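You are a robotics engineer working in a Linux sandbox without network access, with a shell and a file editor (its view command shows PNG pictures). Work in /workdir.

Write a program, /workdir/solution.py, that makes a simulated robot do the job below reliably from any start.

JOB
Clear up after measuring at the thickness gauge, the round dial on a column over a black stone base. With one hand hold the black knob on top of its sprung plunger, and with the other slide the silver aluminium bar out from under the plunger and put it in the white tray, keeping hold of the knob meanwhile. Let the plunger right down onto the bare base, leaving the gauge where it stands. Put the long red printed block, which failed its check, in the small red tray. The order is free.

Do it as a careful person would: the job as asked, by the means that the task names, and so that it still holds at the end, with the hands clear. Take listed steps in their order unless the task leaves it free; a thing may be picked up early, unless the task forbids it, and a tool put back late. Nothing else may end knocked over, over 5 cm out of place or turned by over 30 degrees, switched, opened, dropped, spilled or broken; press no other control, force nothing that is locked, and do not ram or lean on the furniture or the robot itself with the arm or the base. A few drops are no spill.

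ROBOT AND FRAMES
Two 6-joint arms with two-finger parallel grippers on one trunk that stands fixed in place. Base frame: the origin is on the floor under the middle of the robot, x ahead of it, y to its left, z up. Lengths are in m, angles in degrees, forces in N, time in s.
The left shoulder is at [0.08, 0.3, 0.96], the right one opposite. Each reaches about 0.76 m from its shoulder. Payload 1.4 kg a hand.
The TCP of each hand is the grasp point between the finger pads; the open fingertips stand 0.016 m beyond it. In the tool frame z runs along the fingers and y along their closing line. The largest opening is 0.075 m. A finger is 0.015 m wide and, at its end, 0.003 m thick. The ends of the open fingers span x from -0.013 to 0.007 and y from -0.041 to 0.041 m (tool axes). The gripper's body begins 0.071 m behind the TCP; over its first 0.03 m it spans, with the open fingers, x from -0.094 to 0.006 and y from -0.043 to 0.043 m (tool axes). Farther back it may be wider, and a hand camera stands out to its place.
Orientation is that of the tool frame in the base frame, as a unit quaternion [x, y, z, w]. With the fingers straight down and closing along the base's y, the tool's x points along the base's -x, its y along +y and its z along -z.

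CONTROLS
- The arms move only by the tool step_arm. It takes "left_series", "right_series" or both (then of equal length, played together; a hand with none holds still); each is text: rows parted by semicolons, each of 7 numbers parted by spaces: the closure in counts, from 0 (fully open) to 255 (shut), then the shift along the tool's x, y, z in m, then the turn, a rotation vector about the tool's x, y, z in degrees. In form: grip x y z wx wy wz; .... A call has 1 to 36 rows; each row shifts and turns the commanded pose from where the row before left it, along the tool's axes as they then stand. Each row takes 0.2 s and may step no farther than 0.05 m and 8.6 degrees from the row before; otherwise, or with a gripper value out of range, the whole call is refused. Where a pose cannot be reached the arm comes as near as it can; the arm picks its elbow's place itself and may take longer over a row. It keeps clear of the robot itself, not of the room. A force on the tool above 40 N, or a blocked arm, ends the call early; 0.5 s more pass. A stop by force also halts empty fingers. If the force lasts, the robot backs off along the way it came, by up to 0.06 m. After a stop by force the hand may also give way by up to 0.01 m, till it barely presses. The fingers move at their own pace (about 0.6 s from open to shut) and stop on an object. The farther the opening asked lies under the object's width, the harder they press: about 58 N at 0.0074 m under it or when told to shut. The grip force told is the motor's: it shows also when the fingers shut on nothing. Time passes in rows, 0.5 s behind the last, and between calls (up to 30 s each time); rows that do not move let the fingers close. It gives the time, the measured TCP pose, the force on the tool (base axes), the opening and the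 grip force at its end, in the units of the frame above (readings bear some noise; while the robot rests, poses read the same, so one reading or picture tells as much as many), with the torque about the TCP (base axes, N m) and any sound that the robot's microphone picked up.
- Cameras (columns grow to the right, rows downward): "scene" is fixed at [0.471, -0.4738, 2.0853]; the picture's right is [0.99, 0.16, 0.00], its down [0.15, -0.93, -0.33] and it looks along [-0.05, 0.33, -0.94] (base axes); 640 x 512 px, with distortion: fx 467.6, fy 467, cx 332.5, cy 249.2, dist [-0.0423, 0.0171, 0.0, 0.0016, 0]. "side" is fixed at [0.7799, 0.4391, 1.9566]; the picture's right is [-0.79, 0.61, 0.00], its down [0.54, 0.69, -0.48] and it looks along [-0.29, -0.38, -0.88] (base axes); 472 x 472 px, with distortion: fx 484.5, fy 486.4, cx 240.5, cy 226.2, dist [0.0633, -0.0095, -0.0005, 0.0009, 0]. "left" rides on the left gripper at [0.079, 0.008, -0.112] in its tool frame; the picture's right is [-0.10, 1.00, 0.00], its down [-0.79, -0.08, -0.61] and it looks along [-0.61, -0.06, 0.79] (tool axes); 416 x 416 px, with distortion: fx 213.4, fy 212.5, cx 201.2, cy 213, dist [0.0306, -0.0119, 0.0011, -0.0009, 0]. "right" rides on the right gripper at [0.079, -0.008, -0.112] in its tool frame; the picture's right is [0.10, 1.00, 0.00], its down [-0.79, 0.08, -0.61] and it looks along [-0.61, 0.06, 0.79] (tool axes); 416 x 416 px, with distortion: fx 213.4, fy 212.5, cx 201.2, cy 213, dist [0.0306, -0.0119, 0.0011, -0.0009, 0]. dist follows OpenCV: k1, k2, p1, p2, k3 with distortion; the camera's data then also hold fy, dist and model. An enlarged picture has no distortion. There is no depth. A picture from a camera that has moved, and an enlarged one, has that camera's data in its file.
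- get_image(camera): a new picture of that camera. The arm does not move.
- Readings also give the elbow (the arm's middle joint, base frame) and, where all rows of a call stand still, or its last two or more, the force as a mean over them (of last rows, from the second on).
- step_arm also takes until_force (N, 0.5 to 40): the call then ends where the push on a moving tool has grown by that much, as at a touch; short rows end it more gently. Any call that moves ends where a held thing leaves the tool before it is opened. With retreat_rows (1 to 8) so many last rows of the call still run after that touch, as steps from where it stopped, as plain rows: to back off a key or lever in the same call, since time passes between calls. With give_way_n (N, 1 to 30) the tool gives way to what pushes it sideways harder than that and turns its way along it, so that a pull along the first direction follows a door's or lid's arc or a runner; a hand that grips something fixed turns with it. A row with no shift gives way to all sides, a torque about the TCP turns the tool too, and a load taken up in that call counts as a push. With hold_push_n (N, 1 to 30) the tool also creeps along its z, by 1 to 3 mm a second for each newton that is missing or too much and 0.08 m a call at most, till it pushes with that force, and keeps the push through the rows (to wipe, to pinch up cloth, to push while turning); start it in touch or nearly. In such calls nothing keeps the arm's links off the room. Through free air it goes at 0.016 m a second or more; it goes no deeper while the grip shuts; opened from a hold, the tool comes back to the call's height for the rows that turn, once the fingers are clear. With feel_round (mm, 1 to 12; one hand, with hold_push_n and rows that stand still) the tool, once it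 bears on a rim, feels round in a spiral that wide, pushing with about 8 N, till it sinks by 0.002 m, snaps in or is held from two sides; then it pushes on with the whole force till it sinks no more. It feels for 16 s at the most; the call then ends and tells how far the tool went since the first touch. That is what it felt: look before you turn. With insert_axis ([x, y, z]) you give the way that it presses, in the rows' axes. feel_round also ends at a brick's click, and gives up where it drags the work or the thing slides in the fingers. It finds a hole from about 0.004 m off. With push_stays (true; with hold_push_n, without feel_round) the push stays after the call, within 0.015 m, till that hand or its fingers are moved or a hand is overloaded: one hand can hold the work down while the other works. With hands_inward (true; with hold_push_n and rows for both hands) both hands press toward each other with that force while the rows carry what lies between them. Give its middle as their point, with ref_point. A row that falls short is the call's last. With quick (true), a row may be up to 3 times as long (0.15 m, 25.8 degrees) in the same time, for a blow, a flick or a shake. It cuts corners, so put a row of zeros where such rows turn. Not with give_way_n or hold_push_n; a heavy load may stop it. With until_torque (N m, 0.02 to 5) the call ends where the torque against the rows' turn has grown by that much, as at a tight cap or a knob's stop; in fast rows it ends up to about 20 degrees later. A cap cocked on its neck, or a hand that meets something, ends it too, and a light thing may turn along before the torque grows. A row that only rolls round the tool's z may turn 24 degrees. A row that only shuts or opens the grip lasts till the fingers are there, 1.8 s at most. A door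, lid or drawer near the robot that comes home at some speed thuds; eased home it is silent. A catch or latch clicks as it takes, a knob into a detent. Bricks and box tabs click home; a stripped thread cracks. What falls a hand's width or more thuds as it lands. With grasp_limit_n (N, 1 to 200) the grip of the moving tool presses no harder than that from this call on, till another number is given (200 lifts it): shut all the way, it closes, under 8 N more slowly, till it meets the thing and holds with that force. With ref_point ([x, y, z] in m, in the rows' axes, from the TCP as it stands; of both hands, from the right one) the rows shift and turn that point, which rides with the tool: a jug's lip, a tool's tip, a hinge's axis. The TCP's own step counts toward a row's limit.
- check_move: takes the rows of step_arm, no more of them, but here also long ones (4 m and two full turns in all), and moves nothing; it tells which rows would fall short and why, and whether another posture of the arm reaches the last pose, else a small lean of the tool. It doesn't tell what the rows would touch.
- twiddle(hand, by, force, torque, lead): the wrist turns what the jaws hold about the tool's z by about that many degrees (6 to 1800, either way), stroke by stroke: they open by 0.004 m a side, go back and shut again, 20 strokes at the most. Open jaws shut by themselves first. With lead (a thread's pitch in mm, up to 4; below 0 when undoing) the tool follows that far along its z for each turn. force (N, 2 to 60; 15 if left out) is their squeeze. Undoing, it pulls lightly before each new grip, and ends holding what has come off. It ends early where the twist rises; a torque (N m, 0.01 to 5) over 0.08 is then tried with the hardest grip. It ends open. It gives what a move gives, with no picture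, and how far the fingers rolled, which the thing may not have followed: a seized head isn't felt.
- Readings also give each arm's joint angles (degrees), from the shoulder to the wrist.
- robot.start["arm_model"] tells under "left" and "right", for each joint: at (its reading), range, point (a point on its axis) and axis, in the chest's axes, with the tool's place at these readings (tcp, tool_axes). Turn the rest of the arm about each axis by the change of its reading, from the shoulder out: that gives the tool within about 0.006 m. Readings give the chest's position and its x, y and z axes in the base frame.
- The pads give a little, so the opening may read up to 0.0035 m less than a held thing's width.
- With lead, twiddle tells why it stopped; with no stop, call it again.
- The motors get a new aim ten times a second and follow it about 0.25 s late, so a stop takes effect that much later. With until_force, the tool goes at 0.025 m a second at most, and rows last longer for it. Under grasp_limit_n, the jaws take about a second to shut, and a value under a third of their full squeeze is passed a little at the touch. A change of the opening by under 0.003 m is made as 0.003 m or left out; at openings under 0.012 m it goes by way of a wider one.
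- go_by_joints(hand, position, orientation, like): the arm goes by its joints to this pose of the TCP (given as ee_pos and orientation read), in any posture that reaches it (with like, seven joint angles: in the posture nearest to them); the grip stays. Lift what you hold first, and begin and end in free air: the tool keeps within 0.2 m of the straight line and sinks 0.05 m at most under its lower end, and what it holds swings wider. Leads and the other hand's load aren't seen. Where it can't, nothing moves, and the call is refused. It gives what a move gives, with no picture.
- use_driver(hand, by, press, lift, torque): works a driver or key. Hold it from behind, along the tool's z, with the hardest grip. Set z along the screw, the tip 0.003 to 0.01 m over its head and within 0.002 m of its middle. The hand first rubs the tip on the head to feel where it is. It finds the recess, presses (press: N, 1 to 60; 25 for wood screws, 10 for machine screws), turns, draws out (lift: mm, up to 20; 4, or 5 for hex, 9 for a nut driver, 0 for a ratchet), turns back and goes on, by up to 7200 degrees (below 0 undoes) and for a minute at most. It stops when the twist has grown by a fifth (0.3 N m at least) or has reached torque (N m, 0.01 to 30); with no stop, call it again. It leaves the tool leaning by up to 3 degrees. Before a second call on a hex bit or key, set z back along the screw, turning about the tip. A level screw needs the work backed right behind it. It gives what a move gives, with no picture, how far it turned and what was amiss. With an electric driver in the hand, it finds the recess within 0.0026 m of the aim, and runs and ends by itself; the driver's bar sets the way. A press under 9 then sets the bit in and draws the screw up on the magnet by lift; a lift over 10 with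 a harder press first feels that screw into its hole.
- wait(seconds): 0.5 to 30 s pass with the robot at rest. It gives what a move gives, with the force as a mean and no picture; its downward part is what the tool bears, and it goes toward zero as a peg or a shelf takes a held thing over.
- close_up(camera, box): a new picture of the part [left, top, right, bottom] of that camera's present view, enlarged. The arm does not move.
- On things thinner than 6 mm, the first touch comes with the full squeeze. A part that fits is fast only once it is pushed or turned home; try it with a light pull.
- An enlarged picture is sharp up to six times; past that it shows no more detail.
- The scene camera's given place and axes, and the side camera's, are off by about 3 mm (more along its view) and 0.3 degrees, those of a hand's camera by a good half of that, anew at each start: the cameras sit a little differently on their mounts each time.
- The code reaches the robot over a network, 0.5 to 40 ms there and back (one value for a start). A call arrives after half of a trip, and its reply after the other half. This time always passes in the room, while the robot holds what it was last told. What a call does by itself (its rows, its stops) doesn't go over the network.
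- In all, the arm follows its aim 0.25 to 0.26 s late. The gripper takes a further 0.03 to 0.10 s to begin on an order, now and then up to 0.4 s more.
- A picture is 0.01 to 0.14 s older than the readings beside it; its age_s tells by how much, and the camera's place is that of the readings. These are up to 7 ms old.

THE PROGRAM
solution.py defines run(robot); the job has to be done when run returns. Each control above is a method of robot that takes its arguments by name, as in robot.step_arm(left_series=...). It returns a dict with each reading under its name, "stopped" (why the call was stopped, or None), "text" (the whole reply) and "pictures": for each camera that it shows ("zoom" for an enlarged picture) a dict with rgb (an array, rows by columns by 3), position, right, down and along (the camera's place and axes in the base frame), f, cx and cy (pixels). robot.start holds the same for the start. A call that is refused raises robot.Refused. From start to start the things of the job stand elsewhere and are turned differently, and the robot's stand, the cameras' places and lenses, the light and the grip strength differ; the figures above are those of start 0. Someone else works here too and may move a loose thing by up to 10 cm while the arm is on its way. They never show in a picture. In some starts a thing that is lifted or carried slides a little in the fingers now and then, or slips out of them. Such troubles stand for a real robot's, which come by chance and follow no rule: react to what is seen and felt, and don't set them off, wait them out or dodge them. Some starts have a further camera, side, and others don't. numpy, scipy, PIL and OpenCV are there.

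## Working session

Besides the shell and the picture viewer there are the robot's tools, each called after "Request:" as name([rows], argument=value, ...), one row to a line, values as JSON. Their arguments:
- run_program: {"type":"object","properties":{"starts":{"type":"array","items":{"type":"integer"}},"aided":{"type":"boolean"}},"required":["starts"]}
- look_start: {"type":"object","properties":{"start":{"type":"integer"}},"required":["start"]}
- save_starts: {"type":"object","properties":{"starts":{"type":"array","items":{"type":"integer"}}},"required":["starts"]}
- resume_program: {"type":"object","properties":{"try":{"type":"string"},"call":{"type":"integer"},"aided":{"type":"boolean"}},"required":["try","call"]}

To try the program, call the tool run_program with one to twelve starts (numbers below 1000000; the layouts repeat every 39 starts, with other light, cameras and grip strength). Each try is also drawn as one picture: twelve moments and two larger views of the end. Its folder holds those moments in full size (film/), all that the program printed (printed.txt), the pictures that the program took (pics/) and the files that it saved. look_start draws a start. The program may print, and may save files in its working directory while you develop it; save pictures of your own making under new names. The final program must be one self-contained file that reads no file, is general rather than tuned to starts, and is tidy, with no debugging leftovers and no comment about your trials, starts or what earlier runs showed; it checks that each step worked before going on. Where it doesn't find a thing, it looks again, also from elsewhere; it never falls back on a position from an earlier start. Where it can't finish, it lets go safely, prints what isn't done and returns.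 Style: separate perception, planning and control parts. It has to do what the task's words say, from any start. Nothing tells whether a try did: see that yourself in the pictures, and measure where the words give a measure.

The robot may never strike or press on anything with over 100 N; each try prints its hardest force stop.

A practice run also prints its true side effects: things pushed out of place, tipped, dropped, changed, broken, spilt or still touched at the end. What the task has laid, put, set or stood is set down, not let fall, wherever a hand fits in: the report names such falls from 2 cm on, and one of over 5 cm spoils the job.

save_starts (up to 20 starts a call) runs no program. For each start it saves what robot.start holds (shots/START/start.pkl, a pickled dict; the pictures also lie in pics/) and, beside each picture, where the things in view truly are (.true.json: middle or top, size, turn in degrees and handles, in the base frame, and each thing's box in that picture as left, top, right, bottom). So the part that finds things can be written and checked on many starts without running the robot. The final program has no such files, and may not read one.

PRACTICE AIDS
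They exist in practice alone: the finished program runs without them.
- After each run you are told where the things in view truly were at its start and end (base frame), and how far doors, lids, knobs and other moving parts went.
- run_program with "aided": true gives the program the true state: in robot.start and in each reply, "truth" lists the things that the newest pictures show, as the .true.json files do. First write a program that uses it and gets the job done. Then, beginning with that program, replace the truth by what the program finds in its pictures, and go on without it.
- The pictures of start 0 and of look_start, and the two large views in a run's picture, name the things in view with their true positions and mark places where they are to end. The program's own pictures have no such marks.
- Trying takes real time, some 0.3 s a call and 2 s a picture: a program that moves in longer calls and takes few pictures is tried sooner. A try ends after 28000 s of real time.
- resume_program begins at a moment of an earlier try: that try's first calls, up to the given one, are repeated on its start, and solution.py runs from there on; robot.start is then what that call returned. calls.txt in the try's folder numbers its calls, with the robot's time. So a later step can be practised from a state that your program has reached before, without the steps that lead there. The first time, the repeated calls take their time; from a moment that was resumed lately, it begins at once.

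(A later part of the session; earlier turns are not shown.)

```bash
cd /workdir/dev; ls; wc -l src/*; cat src/30_eyes.py
```

```text
a3.py
a4.py
base.py
cal1.py
cal2.py
cal3.py
cal4.py
d1.py
d2.py
dbg.py
e1.py
e2.py
e20.py
e21.py
e3.py
e4.py
e5.py
e6.py
e7.py
e8.py
ed.py
em.py
f1.py
f2.py
f3.py
f4.py
fl.py
fl2.py
fv.py
g1.py
gb.py
herr.pkl
hooks.py
hp.py
ih.py
ih2.py
inject.py
kin0.py
lay.py
mk.sh
mont.py
o1
o2
p1.py
p2.py
p3.py
q1.py
q10.py
q11.py
q12.py
q13.py
q14.py
q2.py
q3.py
q4.py
q5.py
q6.py
q7.py
q8.py
q9.py
r1.py
r2.py
src
src_v10
src_v11
src_v12
src_v13
src_v14
src_v15
t1.py
tri.py
v1.py
v2.py
v3.py
v4.py
v5.py
v6.py
v7.py
x1.py
x2.py
   369 src/10_geometry.py
   144 src/15_arm.py
   242 src/20_picture.py
   135 src/25_search.py
   297 src/30_eyes.py
   158 src/40_paths.py
   359 src/45_plans.py
   179 src/50_control.py
   605 src/60_job.py
  2488 total
# ======================================================================================
# Perception: where the hands and the things truly are
# ======================================================================================

ERROR_SPREAD = np.array([0.7, 0.7, 0.5, 3.0, 1.8, 1.8] + [0.0035] * 3 + [0.6] * 3)
ERROR_DRIFT = np.array([0.3, 0.3, 0.3, 0.8, 0.9, 0.7] + [0.0025] * 3 + [0.4] * 3)
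FIRM_SEAT = np.array([0.0015, 0.0004, 0.0015, 0.5, 2, 0.5])    # play of a held thing, in the tool's axes
LOOSE_SEAT = np.array([0.008, 0.0005, 0.008, 0.7, 5, 0.7])
SLIPS = ((0, 0), (-10, 0), (10, 0), (-20, 0), (20, 0), (0, 0.018), (0, -0.018))     # its tilts and slides
LIKELY, SURE, CERTAIN, BEYOND_DOUBT = 0.4, 0.5, 0.62, 0.78     # shares of a thing's edges that a picture bears out


class Calibration:
    """A Kalman filter over the errors of one arm, which drift as its posture changes. In the first
    posture, q, the shift of the arm makes up for what the joints' offsets do to the TCP."""

    def __init__(self, side, q):
        self.arm, self.posture = Arm(side), q
        ties = np.eye(12)
        ties[6:9, :6] = -self.slopes(q)[:3, :6]
        self.covariance = ties @ np.diag(ERROR_SPREAD ** 2) @ ties.T
        self.mount = None          # correction of the camera's place, in the tool frame

    def slopes(self, q):
        """How the tool shifts and turns with each error."""
        here = self.arm.tool(q)
        others = (Arm(self.arm.side, self.arm.errors + step) for step in np.diag(0.01 * ERROR_SPREAD))
        return np.array([np.concatenate(difference(here, arm.tool(q))) for arm in others]).T / (0.01 * ERROR_SPREAD)

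    def doubt(self, q):
        """Six shifts and turns by which the tool may be off in this posture."""
        travelled = np.linalg.norm(q - self.posture)
        self.covariance = self.covariance + np.diag(ERROR_DRIFT ** 2) * min(0.06 + travelled / 60, 1.5)
        self.posture, slopes = q, self.slopes(q)
        return np.linalg.cholesky(slopes @ self.covariance @ slopes.T)

    def learn(self, true_pose, doubt, remaining):
        """Takes in a measured pose of the tool, and the covariance that remains of the doubt."""
        gain = self.covariance @ self.slopes(self.posture).T @ np.linalg.inv(doubt @ doubt.T)
        for _ in range(4):
            miss = np.concatenate(difference(self.arm.tool(self.posture), true_pose))
            self.arm = Arm(self.arm.side, self.arm.errors + gain @ miss)
        self.covariance = self.covariance - gain @ doubt @ (np.eye(6) - remaining) @ (gain @ doubt).T


def plunger_on(T, height):
    """The plunger of a gauge, with its foot at a height over the base."""
    return PLUNGER.at(T @ standing(PLUNGER_X, 0, 0, STONE + height))


def gauge_with_parts(T):
    """The gauge as after measuring: the bar lies across the base, under the plunger."""
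    return [GAUGE.at(T), plunger_on(T, BAR.size[2]), BAR.at(T @ standing(PLUNGER_X + 0.003, 0, 90, STONE))]


def own_freedoms(things, spread):
    """How things may lie other than thought. The first stands on the bench; the others lie on
    or in it, and go along with it."""
    groups = []
    for k, thing in enumerate(things[1:], 1):
        along, across = thing.pose[:3, 0], thing.pose[:3, 1]
        if thing.name == "plunger":
            groups.append(Freedoms([k], thing.middle, np.r_[2 * spread * Z, 0, 0, 0]))
        elif things[0].name == "gauge" and lies_on(thing, things[0]):
            groups.append(Freedoms([k], thing.middle, [np.r_[6 * spread * along, 0, 0, 0],
                                                       np.r_[spread / 2 * across, 0, 0, 0], np.r_[0, 0, 0, 2 * Z]]))
        else:
            groups.append(floating([k], thing.middle, 2 * spread, 1500 * spread))
    return groups + [sliding(range(len(things)), things[0].middle, spread, 500 * spread)]


def shows_through(picture, thing, trays):
    """The share of the edges of trays behind a thing that the picture shows all the same."""
    bare, behind = (Fit(picture, trays, [], front).refined(np.zeros(0), (1.5,)) for front in ([], [thing]))
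    return (bare.support @ bare.seen - behind.support @ behind.seen) / (bare.seen.sum() - behind.seen.sum() + 20)


def fit_resting(picture, guesses, others):
    """The likeliest way in which a thing rests, or None; the first guess may settle it. Edges
    that the trays among the other things account for do not count."""
    trays, masked = [other for other in others if len(other.walls)], copy.deepcopy(picture)
    for column, row in Fit(picture, trays, []).linearised(np.zeros(0), 2)[0].round().astype(int).tolist():
        cv2.circle(masked.covered, (column, row), 2, 1, -1)
    fits = []
    for guess in guesses:
        level = Freedoms([0], guess.middle, np.diag([0.005, 0.005, 0.001, 0.7, 0.7, 5]))
        fit = likeliest(masked, [guess], level if guess.level else floating([0], guess.middle, 0.003, 4), others)
        found = fit.things[0]
        if found.level == guess.level and shows_through(picture, found, trays) < SURE:
            if guess is guesses[0] and fit.support[0] - fit.clash > BEYOND_DOUBT:
                return fit
            fits.append((colour_share(picture, found), fit))
    least = max([0.5, *(share - 0.15 for share, _ in fits)])
    return max((fit for share, fit in fits if share > least), key=lambda fit: fit.evidence, default=None)


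class Eyes:
    """Keeps the poses of the things, by name, and brings them up to date from pictures."""

    def __init__(self, rig):
        self.rig, self.things = rig, {}
        self.doubted = set()       # names of the things that may have gone from their poses
        self.homes = {}            # of the trays that have been slid: where they stood
        self.bench = None          # pose of the bench's front edge
        self.overhead = [camera for camera in ("scene", "side") if camera in rig.robot.start["pictures"]]

    def __getitem__(self, kind):
        return self.things[kind.name]

    def knows(self, kind):
        return kind.name in self.things

    def trusts(self, kind):
        return self.knows(kind) and kind.name not in self.doubted

    def keep(self, *things):
        self.things.update({thing.name: thing for thing in things})
        self.doubted -= {thing.name for thing in things}

    def doubt(self, kind):
        self.doubted.add(kind.name)

    def forget(self, kind):
        self.things.pop(kind.name, None)

    def others(self, *kinds):
        return [thing for name, thing in self.things.items() if name not in [kind.name for kind in kinds]]

    def gauge_parts(self):
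        return [GAUGE, PLUNGER] + [BAR] * (self.knows(BAR) and lies_on(self[BAR], self[GAUGE]))

    def bearers(self, kind):
        """A list of the one thing that this lies on or in, or leans against; empty on the bare bench."""
        return bearers(self[kind], self.others(kind, PLUNGER))

    def placed(self, picture, camera):
        """Puts a hand's camera where it truly is, for a picture that has it where it is read."""
        hand = self.rig.hands.get(camera)
        if hand:
            mount = pose() if hand.calibration.mount is None else hand.calibration.mount
            picture.move(hand.pose @ mount @ inverse(hand.read_pose))
        return picture

    def frame(self, camera, points, margin):
        """The part of a camera's view that holds the points, with a margin round them."""
        whole = Picture(self.rig.robot.start["pictures"][camera])
        if camera in self.rig.hands:
            hand = self.rig.hands[camera]
            whole.move(hand.read_pose @ inverse(hand.first_pose))
        if points is None:
            return [0, 0, *whole.size.tolist()]
        uv = self.placed(whole, camera).project(points)
        span = np.ptp(uv, axis=0) + 2 * margin * whole.f / max(np.median(whole.depth(points)), 0.1)
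        size = whole.size * np.clip((span / whole.size).max(), 0.2, 1)
        corner = np.clip((uv.min(0) + uv.max(0) - size) / 2, 0, whole.size - size)
        return np.concatenate([corner, corner + size]).astype(int).tolist()

    def picture(self, camera, points=None, margin=0.0):
        """A close-up of some points, or the whole view, with what the robot covers in it marked."""
        reply = self.rig.robot.close_up(camera=camera, box=self.frame(camera, points, margin))
        picture = self.placed(Picture(reply["pictures"]["zoom"]), camera)
        for side, hand in self.rig.hands.items():
            for finger in (-1, 1):
                points = apply(hand.pose, finger_points(FINGER, hand.opening, finger))
                if (picture.depth(points) > 0.02).all():
                    picture.fill(picture.covered, points)
            body = carried(hand.pose, PALM) if side == camera else hand.spheres() + (0, 0, 0, 0.008)
            for *centre, radius in body[picture.depth(body[:, :3]) > 0.04]:
                column, row = picture.project(np.array(centre)).astype(int).tolist()
                cv2.circle(picture.covered, (column, row), int(radius * picture.f / picture.depth(centre)), 1, -1)
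        picture.covered = cv2.dilate(picture.covered, np.ones((7, 7), np.uint8))
        return picture

    def blockers(self, things):
        return self.others(*things) + [hand.held for hand in self.rig.hands.values() if hand.load]

    def exposed(self, camera, thing):
        """Whether a fixed camera has a thing in view, past the robot."""
        whole, corners = Picture(self.rig.robot.start["pictures"][camera]), thing.corners()
        spheres = np.vstack([hand.spheres() for hand in self.rig.hands.values()])
        spans = np.linalg.norm(whole.project(corners)[:, None] - whole.project(spheres[:, :3]), axis=2)
        free = (spans > (spheres[:, 3] + 0.01) * whole.f / whole.depth(spheres[:, :3])).all(1)
        return (free & whole.shows(corners)).mean() > 0.8

    def examine(self, camera, guess):
        """Fits a thing in a close-up. Gives it, back on the bench, with its parts, and how sure that is."""
        things = gauge_with_parts(guess.pose) if guess.name == GAUGE.name else [guess]
        picture = self.picture(camera, np.vstack([thing.corners() for thing in things]), 0.034)
        errors = (0.005, 2.0) if camera in self.rig.hands else (0.004, 0.15)
        freedoms = own_freedoms(things, 0.008) + [floating(range(len(things)), picture.eye, *errors)]
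        fit = Fit(picture, things, freedoms, self.blockers(things)).solved()
        first = fit.things[0]
        place = picture.on_level(picture.project(first.middle), guess.middle[2])
        levelled = standing(*place[:2], yaw_of(first.pose), guess.pose[2, 3]) @ inverse(first.pose)
        sure = fit.support[0] - fit.clash - overflow(picture, first, fit.blockers)
        sure *= min(fit.seen[0] / 60, colour_share(picture, first) / 0.6, 1)
        if guess.name == BLOCK.name and sure > SURE:
            hollow = Fit(picture, [RED_TRAY.at(first.pose)], [floating([0], first.middle, 0.004, 2)]).solved()
            sure *= hollow.support[0] < SURE
        return [thing.at(levelled @ thing.pose) for thing in fit.things], sure

    def search(self, kind, camera):
        """Looks for a thing all over the bench, where most of it would be in view."""
        picture, best, surest = self.picture(camera), None, SURE
        known = [other for other in self.others(kind, PLUNGER) if self.trusts(other)]
        for guess in (guess for shape in stances(kind) for guess in candidates(picture, shape, self.bench, 8)):
            taken = any(np.linalg.norm((guess.middle - other.middle)[:2]) < 0.03 for other in known)
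            if not taken and open_share(picture, guess, known) > 0.6:
                things, sure = self.examine(camera, guess)
                if sure > surest:
                    best, surest = things, sure
                if surest > CERTAIN:
                    break
        if best:
            self.keep(*best)
        return bool(best)

    def confirm(self, kind):
        """Checks from above that a thing is where it was. One that the robot covers is taken to
        have stayed, unless it is in doubt."""
        for camera in self.overhead if self.knows(kind) else ():
            if self.exposed(camera, self[kind]):
                things, sure = self.examine(camera, self[kind])
                if sure > SURE:
                    if not self.trusts(kind) or apart(things[0].pose, self[kind].pose)[0] > 0.015:
                        self.keep(*things)
                    return True
                self.doubt(kind)
        return self.trusts(kind)

    def find(self, kind):
        return self.confirm(kind) or any(self.search(kind, camera) for camera in self.overhead)

    def measure_mount(self, hand):
        """Finds from the open fingers how the hand's camera sits."""
        fingers = FINGERS.at(hand.pose)
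        picture = self.picture(hand.side, apply(hand.pose, np.vstack([wire.points for wire in FINGERS.solids])), 0.005)
        picture.covered[:] = 0
        fit = Fit(picture, [fingers], [floating([0], picture.eye, 0.0012, 0.12)]).solved()
        if fit.score > LIKELY:
            hand.calibration.mount = inverse(fit.things[0].pose) @ hand.pose

    def measure_load(self, hand, picture):
        """Finds how the load sits in the fingers; it may have slid or tipped in them."""
        here, held = hand.pose, hand.held
        pad, across = apply(here, PAD), here[:3, 1]
        firm, loose = (Freedoms([0], pad, np.kron(np.eye(2), here[:3, :3].T) * play[:, None])
                       for play in (FIRM_SEAT, LOOSE_SEAT))
        fit = likeliest(picture, [held], firm, self.others())
        if fit.support[0] < BEYOND_DOUBT:
            guesses = [held.at(shifted(swivel(pad, tilt, across) @ held.pose, slide * np.cross(across, Z)))
                       for tilt, slide in SLIPS]
            slipped = likeliest(picture, guesses, loose, self.others())
            if slipped.support[0] > SURE and slipped.evidence > fit.evidence + 8:
                fit = slipped
        if fit.support[0] > LIKELY:
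            hand.load = held.at(inverse(here) @ fit.things[0].pose)

    def look(self, hand, *kinds, spread=0.002):
        """Measures with the hand's camera where the hand truly is beside these things, how they
        lie, and how its load sits. Gives those of them that the picture bears out."""
        if hand.calibration.mount is None and hand.opening > OPEN - 0.001:
            self.measure_mount(hand)
        things, load = [self[kind] for kind in kinds], [hand.held] if hand.load else []
        here, doubt = hand.pose, hand.calibration.doubt(hand.joints)
        freedoms = own_freedoms(things, spread) + [Freedoms(range(len(things)), here[:3, 3], doubt.T)]
        margin = 0.01 + 2 * np.linalg.norm(doubt[:3], axis=1).max()
        picture = self.picture(hand.side, np.vstack([thing.corners() for thing in things + load]), margin)
        if load:
            self.measure_load(hand, picture)
        fit = Fit(picture, things, freedoms, self.blockers(things)).solved()
        least = SURE if kinds[0].name in (BLOCK.name, BAR.name) else LIKELY
        least += overflow(picture, fit.things[0], fit.blockers)
        if fit.seen[0] < 30 or fit.support[0] < least or colour_share(picture, fit.things[0], load) < 0.5:
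            return []
        error = freedoms[-1].motion(fit.amounts[-6:])
        hand.calibration.learn(inverse(error) @ here, doubt, np.linalg.inv(fit.certainty)[-6:, -6:])
        seen = [k for k in range(len(things)) if fit.support[k] > LIKELY]
        self.keep(*(fit.things[k].at(inverse(error) @ fit.things[k].pose) for k in seen))
        return [kinds[k] for k in seen]

    def look_round(self, hand, kind, reach, least):
        """Whether the hand's camera finds a thing at rest within reach of its pose. On the bare
        bench it has to be certain; on or in another thing, it has to have the least support."""
        others = self.others(kind)
        guesses = list(resting_places(self[kind], others, reach))
        picture = self.picture(hand.side, np.vstack([guess.corners() for guess in guesses]), 0.005)
        fit = fit_resting(picture, guesses, others)
        if fit and fit.evidence > 15:
            found = fit.things[0].resting(fit.start[0].pose[2, 3]) if fit.things[0].level else fit.things[0]
            if fit.support[0] > (least if bearers(found, others) else CERTAIN):
                self.keep(found)
                return True
        self.doubt(kind)
        return False
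```

```bash
cd /workdir/dev; cat src/45_plans.py
```

```text
# ======================================================================================
# Planning: where to look from, how to take hold and how to set down
# ======================================================================================

HOVER = 0.009                      # of fingers or load over what they are about to go down beside
GRIP_DEPTH = 0.013                 # of the fingertips under a thing's top
KNOB_LIFT = 0.012
HANDY, AWKWARD = 6.4, 8            # costs up to which a way of laying a thing down is planned, and kept
LET_GO = 0.005                     # how much wider than a thing the fingers open over a tray
SNUG = 0.004                       # play under which a thing goes into a tray nose first
PAD_SPAN = 0.027                   # length over which a slanting finger lies against a thing
WALL_GAP = 0.028                   # opening of the fingers that go down round a wall
SKEWS = (0, -10, 10, -20, 20, -30, 30)         # by which the fingers may meet a thing and turn it
COMFORT = np.array([6, 6, 14, 6, 6, 6])        # degrees of room at which a joint costs 1

# tool: the tool's pose in the thing's frame.
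Grasp = collections.namedtuple("Grasp", "tool width opening")
# The load's poses in the tray's frame as it passes the rim and as it is let go, and what the hand
# may miss them by, along its heading and across it.
Berth = collections.namedtuple("Berth", "entry release tolerance")


def strain(q):
    """Cost of a posture; it grows toward the ends of the joints' ranges."""
    if joint_room(q) < 2.5:
        return np.inf
    return ((COMFORT / (q - JOINT_LOW)) ** 2 + (COMFORT.min() / (JOINT_HIGH - q)) ** 2).sum()


def strain_over(arm, T, shift):
    """The greatest strain on motors or links in a pose and in that pose shifted."""
    return max(strain(model.joints(place)) for model in (arm, Arm(arm.side)) for place in (T, shifted(T, shift)))


def crowding(gap, least=0.002):
    return (0.004 / gap) ** 2 if gap > least else np.inf


def cheapest(options, extra, floor=0.0):
    """The best of (cost, option) pairs and its whole cost; extra(option) is the part of the
    cost that is slow to work out, and seldom under the floor."""
    best, least = None, np.inf
    for cost, option in sorted(options, key=lambda pair: pair[0]):
        if cost + floor >= least:
            break
        cost += extra(option)
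        if cost < least:
            best, least = option, cost
    return best, least


def pinch(rotation, place, tips):
    """The tool with its pads over a place and its lowest fingertip at the given height."""
    lowest = (finger_points(FINGER[:2], 0, 1) @ rotation[2]).min()
    return pose(rotation, (*(place - rotation[:2] @ PAD), tips - lowest))


def viewpoint(arm, point, heading, pitch, space):
    """A posture with the fingers pointing at a point from a safe distance, about as given."""
    straight = (arm.heading_to(point) - heading + 180) % 360 - 180
    options = []
    for back, share, steepness in itertools.product((0.08, 0.1, 0.13, 0.16, 0.2), np.linspace(0, 1, 6), (0, -10, 10, -20)):
        rotation = tool_rotation(heading + share * straight, pitch + share * (50 - pitch) + steepness)
        T = pose(rotation, point - back * rotation[:, 2])
        options.append((strain_over(arm, T, 0.01 * Z) + 20 * back + share + abs(steepness) / 30, arm.joints(T)))
    hand = hand_spheres(OPEN)
    return cheapest(options, lambda q: crowding(space.clearance(arm, q, hand), 0.035))[0]


def gripped(thing, T, grasp):
    """A thing in the tool frame, once the fingers at T have shut on it and squared it up."""
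    load = inverse(T) @ thing.pose
    across = load[:3, np.abs(load[1, :2]).argmax()]
    squaring = Rotation.align_vectors([Y], [across * np.sign(across[1])])[0].as_rotvec()
    load = swivel(PAD, 1, np.degrees(squaring)) @ load
    return thing.at(shifted(load, -apply(load @ grasp.tool, PAD)[1] * Y))


def skewed(tool, width, skew, room):
    """A grasp that meets a thing askew by some degrees, with some room beside the fingers."""
    span = width / np.cos(np.radians(skew)) + PAD_SPAN * abs(np.tan(np.radians(skew)))
    return Grasp(swivel(apply(tool, PAD), skew) @ tool, width, min(span + room, OPEN))


def holds(thing, leaning=False):
    """Tool poses and widths for pinching a lying thing from above, at its middle or toward its
    nearer end. At the farthest reach the fingers take it by the very edge. Of a leaning thing
    they may take the farther end, and less of its height."""
    for heading, pitch in itertools.product((0, 90, 180, 270), range(30, 125, 5)):
        along, across = np.abs(thing.size[:2] @ turn(Z, heading)[:2, :2])
        offsets = [0, 0.27 * along] if along > across and (pitch < 60 or leaning) else [0]
        offsets += [-0.27 * along] if leaning else [along / 2 - 0.007] if pitch < 40 else []
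        for offset, depth in itertools.product(offsets, (GRIP_DEPTH, 0.008)[:1 + leaning]) if across < OPEN else ():
            place = -offset * turn(Z, heading)[:2, 0]
            yield pinch(tool_rotation(heading, pitch), place, thing.size[2] - depth), across


def off_centre(thing, tool):
    """Cost of holding a thing away from its middle; it leaps where little of the pads is on it."""
    offset = np.abs(apply(tool, PAD)[:2])
    return 20 * offset.sum() + 5 * ((thing.size[:2] / 2 - offset).min() < 0.009)


def approach(arm, thing, tool, width, space, skews=SKEWS):
    """The best grasp that leads to a hold, and its cost. That favours a square grasp with room
    beside the fingers, a steep hand and the thing's middle."""
    options = []
    for skew in skews if width < OPEN - 0.02 else (0,):
        for room in (0.026,) if skew else (0.012, 0.026):
            grasp = skewed(tool, width, skew, room)
            options.append((strain_over(arm, thing.pose @ grasp.tool, 0.04 * Z) + (skew / 15) ** 2
                            + 0.008 / (grasp.opening - width), grasp))

    def crowded(grasp):
        stages = [(0, grasp.opening)]
        stages += [] if thing.level else [(0.035, grasp.opening), (0, (grasp.opening + width) / 2), (0, width)]
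        return crowding(min(space.clearance(arm, arm.joints(shifted(thing.pose @ grasp.tool, rise * Z)),
                                            hand_spheres(opening, 0.005, 0.004)) for rise, opening in stages))

    best, cost = cheapest(options, crowded)
    return best, cost + ((heading_and_pitch(tool)[1] - 65) / 45) ** 2 + off_centre(thing, tool)


def beds(kind, tray):
    """The ways in which a thing lies in the middle of a tray with play all round: (yaw, play)."""
    yaws = np.arange(0, 360, 3)
    plays = np.array([(tray.size[:2] / 2 - TRAY_WALL - np.abs(turn(Z, yaw)[:2, :2]) @ kind.size[:2] / 2).min()
                      for yaw in yaws])
    return [(yaw, play) for yaw, play in zip(yaws, plays) if play > 0.62 * plays.max()]


def berths(load, tray):
    """Ways to lower the load, whose pose is that in the tool frame, to the floor of a tray. A snug
    fit is entered nose first and on a slant, so that the nose finds the wall."""
    by_ends = abs(load.pose[1, 0]) > 0.7
    for yaw, play in beds(load, tray):
        if play > SNUG:
            tilts, slant, tolerance = range(-20, 21, 5), 0, (min(play / 3, 0.003),) * 2
        elif by_ends:
            tilts, slant, tolerance = (0,), 0, (0.002, play / 3)
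        else:
            tilts, slant, tolerance = (-12, 12), 1, (0.0017, 0.0013)
        for tilt in tilts:
            lying = load.at(pose(turn(Z, yaw) @ turn(Y, tilt)))
            nose = slant * np.sign(tilt) * turn(Z, yaw)[:, 0]
            centred = shifted(lying.pose, (*-lying.middle[:2], -lying.corners()[:, 2].min()))
            yield Berth(shifted(centred, tray.size[2] * Z - 0.0025 * nose),
                        shifted(centred, TRAY_FLOOR * Z + 0.007 * nose), tolerance)


def placement(arm, load, width, tray, space, near=None):
    """The best berth in which the load is let go as low as the fingers can follow, and its cost."""
    to_tool, options = inverse(load.pose), []
    for berth in berths(load, tray):
        T = tray.pose @ berth.release @ to_tool
        way_in = difference(T, tray.pose @ berth.entry @ to_tool)[0] + 2 * HOVER * Z
        fall = load.at(berth.release).middle[2] - TRAY_FLOOR - load.size[2] / 2
        cost = (strain_over(arm, T, way_in) + fall / 0.008 + (0.0008 / min(berth.tolerance)) ** 2
                + (min(heading_and_pitch(T)[1] - 55, 0) / 30) ** 2)
        options.append((cost + (0 if near is None else apart(T, near)[1] / 15), berth))
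    hand = hand_spheres(width + LET_GO, 0.003, 0.005)

    def rise(berth):
        spheres = carried(tray.pose @ berth.release @ to_tool, hand)
        return next((height for height in np.arange(0, 0.017, 0.001)
                     if space.gaps(spheres + (0, 0, height, 0)).min() > 0.0025), np.inf)

    def extra(berth):
        height, snug = rise(berth), min(berth.tolerance) < SNUG / 3
        tail = load.at(berth.release).corners()[:, 2].max() - load.size[2] + height
        return height / 0.008 + (max(tail - tray.size[2] + 0.002, 0) / 0.002 if snug else 0)

    best, cost = cheapest(options, extra)
    return best and best._replace(release=shifted(best.release, rise(best) * Z)), cost


def free_spots(thing, space, origin):
    """Poses on the bench near the origin that keep a thing apart from all others."""
    beside = apply(inverse(space.bench), origin)[1]
    for x, y in itertools.product((0.06, 0.09, 0.13), beside + np.linspace(-0.25, 0.25, 11)):
        spot = space.bench @ pose(place=(x, y, 0))
        if all(other.distance(spot[None, :3, 3])[0] > thing.size[0] / 2 + 0.02 for other in space.things):
            yield from (spot @ pose(turn(Z, yaw)) for yaw in range(0, 360, 15))


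def stopover(arm, load, tray, space, origin):
    """The tool's pose for setting its load down on the bench, near the origin, and its cost. If
    there is a tray, the load has to lie so that it can be taken anew in a way that serves for that."""
    suited = [(tool, width) for tool, width in (holds(load) if tray else ())
              if placement(arm, load.at(inverse(tool)), width, tray, space)[1] < HANDY]
    if tray and not suited:
        return None, np.inf
    hand = hand_spheres(OPEN, padding=0.004)
    leanings = {tilt: load.at(pose()).tipped(Y, tilt).pose @ inverse(load.pose) for tilt in (0, -8, 8, -16, 16)}
    options = [(strain_over(arm, spot @ tool, 0.03 * Z) + 4 * np.linalg.norm(spot[:2, 3] - origin[:2]) + abs(tilt) / 4,
                (spot, spot @ tool)) for spot in free_spots(load, space, origin) for tilt, tool in leanings.items()]

    def extra(option):
        spot, T = option
        if space.clearance(arm, arm.joints(T), hand) < 0.003:
            return np.inf
        return min((approach(arm, load.at(spot), *hold, space, (0,))[1] for hold in suited), default=0)

    best, cost = cheapest(options, extra, 2.5)
    return best and best[1], cost


def grasps(arm, thing, space):
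    """All ways of taking a lying thing: their cost, the grasp, and the thing in the tool frame."""
    for tool, width in holds(thing, not thing.level):
        grasp, cost = approach(arm, thing, tool, width, space)
        if grasp:
            yield cost, grasp, thing.at(inverse(tool))


def choose_grasp(arm, thing, tray, space, near=None):
    """The best grasp that also serves to lay the thing in the tray; failing that, the best one
    that serves for a stopover; or None."""
    options = [(cost + (0 if near is None else apart(thing.pose @ grasp.tool, near)[1] / 15), (grasp, load))
               for cost, grasp, load in grasps(arm, thing, space)]

    def direct(option):
        cost = placement(arm, option[1], option[0].width, tray, space)[1]
        return cost if cost < HANDY else np.inf

    best, least = cheapest(options, direct)
    for cost, (grasp, load) in sorted(options, key=lambda pair: pair[0])[:3]:
        if least > cost + AWKWARD and stopover(arm, load, tray, space, thing.middle)[1] < np.inf:
            return grasp
    return best and best[0]


def knob_grasp(arm, plunger, space):
    """The tool's pose for holding the knob, in the plunger's frame, and its cost."""
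    knob = apply(plunger.pose, KNOB_HEIGHT * Z)
    options = []
    for swing, pitch in itertools.product((0, -15, 15, -30, 30), (15, 5, 25, -5)):
        rotation = tool_rotation(arm.heading_to(knob) + swing, pitch)
        T = pose(rotation, knob - rotation @ (PAD / 2))
        options.append((max(strain_over(arm, T, KNOB_LIFT * Z), strain_over(arm, T, -BAR.size[2] * Z))
                        + abs(swing) / 60 + abs(pitch - 15) / 60, T))
    hand = hand_spheres(OPEN)
    best, cost = cheapest(options, lambda T: crowding(space.clearance(arm, arm.joints(T), hand) / 4))
    return (None if best is None else inverse(plunger.pose) @ best), cost


def last_rest(bar, gauge, way):
    """The shift that draws the bar this way as far as the gauge's base still bears it, or None
    if it is about there."""
    bounds = gauge.size[:2] / 2 - 0.012
    wanted = apply(inverse(gauge.pose), bar.middle + 0.1 * way)
    shift = apply(gauge.pose, (*np.clip(wanted[:2], -bounds, bounds), wanted[2])) - bar.middle
    return shift if np.linalg.norm(shift) > 0.012 else None


def end_grasp(arm, bar, gauge, space):
    """A grasp of the bar from its nearer end, and its cost. Where the arm cannot line up with the
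    bar, it is askew. The grasp that is kept for the tray is as far in as there is room for."""
    end = np.sign((arm.root - bar.middle) @ bar.pose[:3, 0])
    heading = 90 + 90 * end
    swing = np.clip((arm.heading_to(bar.middle) - yaw_of(bar.pose) - heading + 180) % 360 - 180, -42, 42)
    care = 1.0 if (bar.middle - gauge.middle) @ bar.pose[:3, 0] * end > 0.025 else 0.3
    options = []
    for pitch, inset, share in itertools.product(range(8, 52, 2), np.arange(0.012, 0.05, 0.004), (0, 0.4, 0.7, 0.85, 1)):
        tool = pinch(tool_rotation(heading, pitch), np.array([end * (bar.size[0] / 2 - inset), 0]), 0.005)
        grasp = skewed(tool, bar.size[1], share * swing, 0.02)
        T = bar.pose @ grasp.tool
        poise = 25 * (0.05 - inset) + min((pitch - 39) ** 2 / 64, abs(pitch - 39) / 8)
        options.append((strain_over(arm, T, 0.05 * np.cross(Z, T[:3, 1])) + 8 * share + care * poise, grasp))

    def extra(grasp):
        T, hand = bar.pose @ grasp.tool, hand_spheres(grasp.opening, 0.005)
        beside = (hand[:, 3] == 0) & (apply(grasp.tool, hand[:, :3])[:, 2] < bar.size[2])
        gaps = [space.gaps(carried(backed(T, way), hand[~beside])).min() for way in (0, 0.03, 0.06)]
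        return 4 * crowding(min(gaps)) + crowding(space.clearance(arm, arm.joints(T), hand)) / 10

    return cheapest(options, extra)


def extraction(arm, bar, gauge, space):
    """The cost of taking the bar off the gauge, its last grasp, and the bar in the tool frame."""
    total = 0.0
    for _ in range(2):
        grasp, cost = end_grasp(arm, bar, gauge, space)
        if grasp is None:
            return np.inf, None, None
        T = bar.pose @ grasp.tool
        load, total = gripped(bar, T, grasp), total + cost
        shift = last_rest(load.at(T @ load.pose), gauge, np.cross(Z, T[:3, 1]))
        if shift is None:
            break
        bar = load.at(shifted(T, shift) @ load.pose)
    return total, grasp, load


# ======================================================================================
# Planning: sliding a tray within reach
# ======================================================================================

def in_place(T, home):
    """Whether a tray has gone so little from its place that it may be left there."""
    distance, angle = apart(T, home)
    return distance < 0.042 and angle < 25


def wall_holds(tray):
    """Tool poses for pinching a wall of a tray from above, some way in from its nearer end, with
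    their costs."""
    for heading, side in itertools.product((0, 90, 180, 270), (-1, 1)):
        rotation = turn(Z, heading)[:2, :2]
        along, across = np.abs(tray.size[:2] @ rotation) / 2
        for pitch, (inset, depth) in itertools.product(range(27, 90, 6), ((0.024, 0.007), (0.028, 0.007), (0.036, 0.012))):
            place = rotation @ (inset - along, side * (across - TRAY_WALL / 2))
            yield 0.014 / depth + ((pitch - 65) / 45) ** 2, pinch(tool_rotation(heading, pitch), place, tray.size[2] - depth)


def wall_grasp(arm, tray, goal, space):
    """The best grasp of a wall for sliding a tray to the goal, and its cost."""
    options, hand, crowded = [], hand_spheres(WALL_GAP, 0.003, 0.003), space.including(tray)
    for cost, tool in wall_holds(tray):
        cost += strain_over(arm, goal @ tool, 0.03 * Z)
        for skew in (0, -15, 15, -30, 30) if cost < np.inf else ():
            first = swivel(apply(tool, PAD), skew) @ tool
            options.append((cost + strain_over(arm, tray.pose @ first, 0.03 * Z) + (skew / 25) ** 2, (first, tool)))

    def extra(option):
        first, last = arm.joints(tray.pose @ option[0]), arm.joints(goal @ option[1])
        return crowding(crowded.clearance(arm, first, hand)) + crowding(space.clearance(arm, last, hand))

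    best, cost = cheapest(options, extra)
    return best and Grasp(best[0], TRAY_WALL, WALL_GAP), cost


def slides_freely(tray, goal, space):
    """Whether a tray stays on the bench and apart from other things on its way to the goal."""
    rim = along_outline(*tray.size[:2] / 2, 0.005, 0.01, 0.01)[:, :3]

    def room(T):
        points = apply(T, rim)
        return min(apply(inverse(space.bench), points)[:, 0].min(),
                   *(thing.distance(points).min() for thing in space.things))

    return min(room(between(tray.pose, goal, share)) for share in (0.25, 0.5, 0.75, 1)) > min(room(tray.pose), 0.01) - 0.001


def tray_places(arm, tray, home, loads, space):
    """Poses near its home in which a tray serves for one of the loads, as grasps() gives them,
    with their costs. A tray that its load fills has to stay in place: it could not be slid back."""
    snug = beds(loads[0][2], tray)[0][1] < SNUG
    for distance, bearing, spin in itertools.product((0.02, 0.035, 0.08, 0.11, 0.14), (0, -25, 25), range(-44, 45, 11)):
        way = -turn(Z, arm.heading_to(home[:3, 3]) + bearing)[:, 0]
        T = shifted(swivel(home[:3, 3], spin) @ home, distance * way)
        if (in_place(T, home) or not snug) and slides_freely(tray, T, space):
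            there = space.including(tray.at(T))
            laying = [(cost, placement(arm, load, grasp.width, tray.at(T), there)[1]) for cost, grasp, load in loads]
            cost = min((sum(pair) for pair in laying if pair[1] < HANDY), default=np.inf)
            yield cost + 3 * distance + abs(spin) / 200 + 3 * (not in_place(T, home)), T
```

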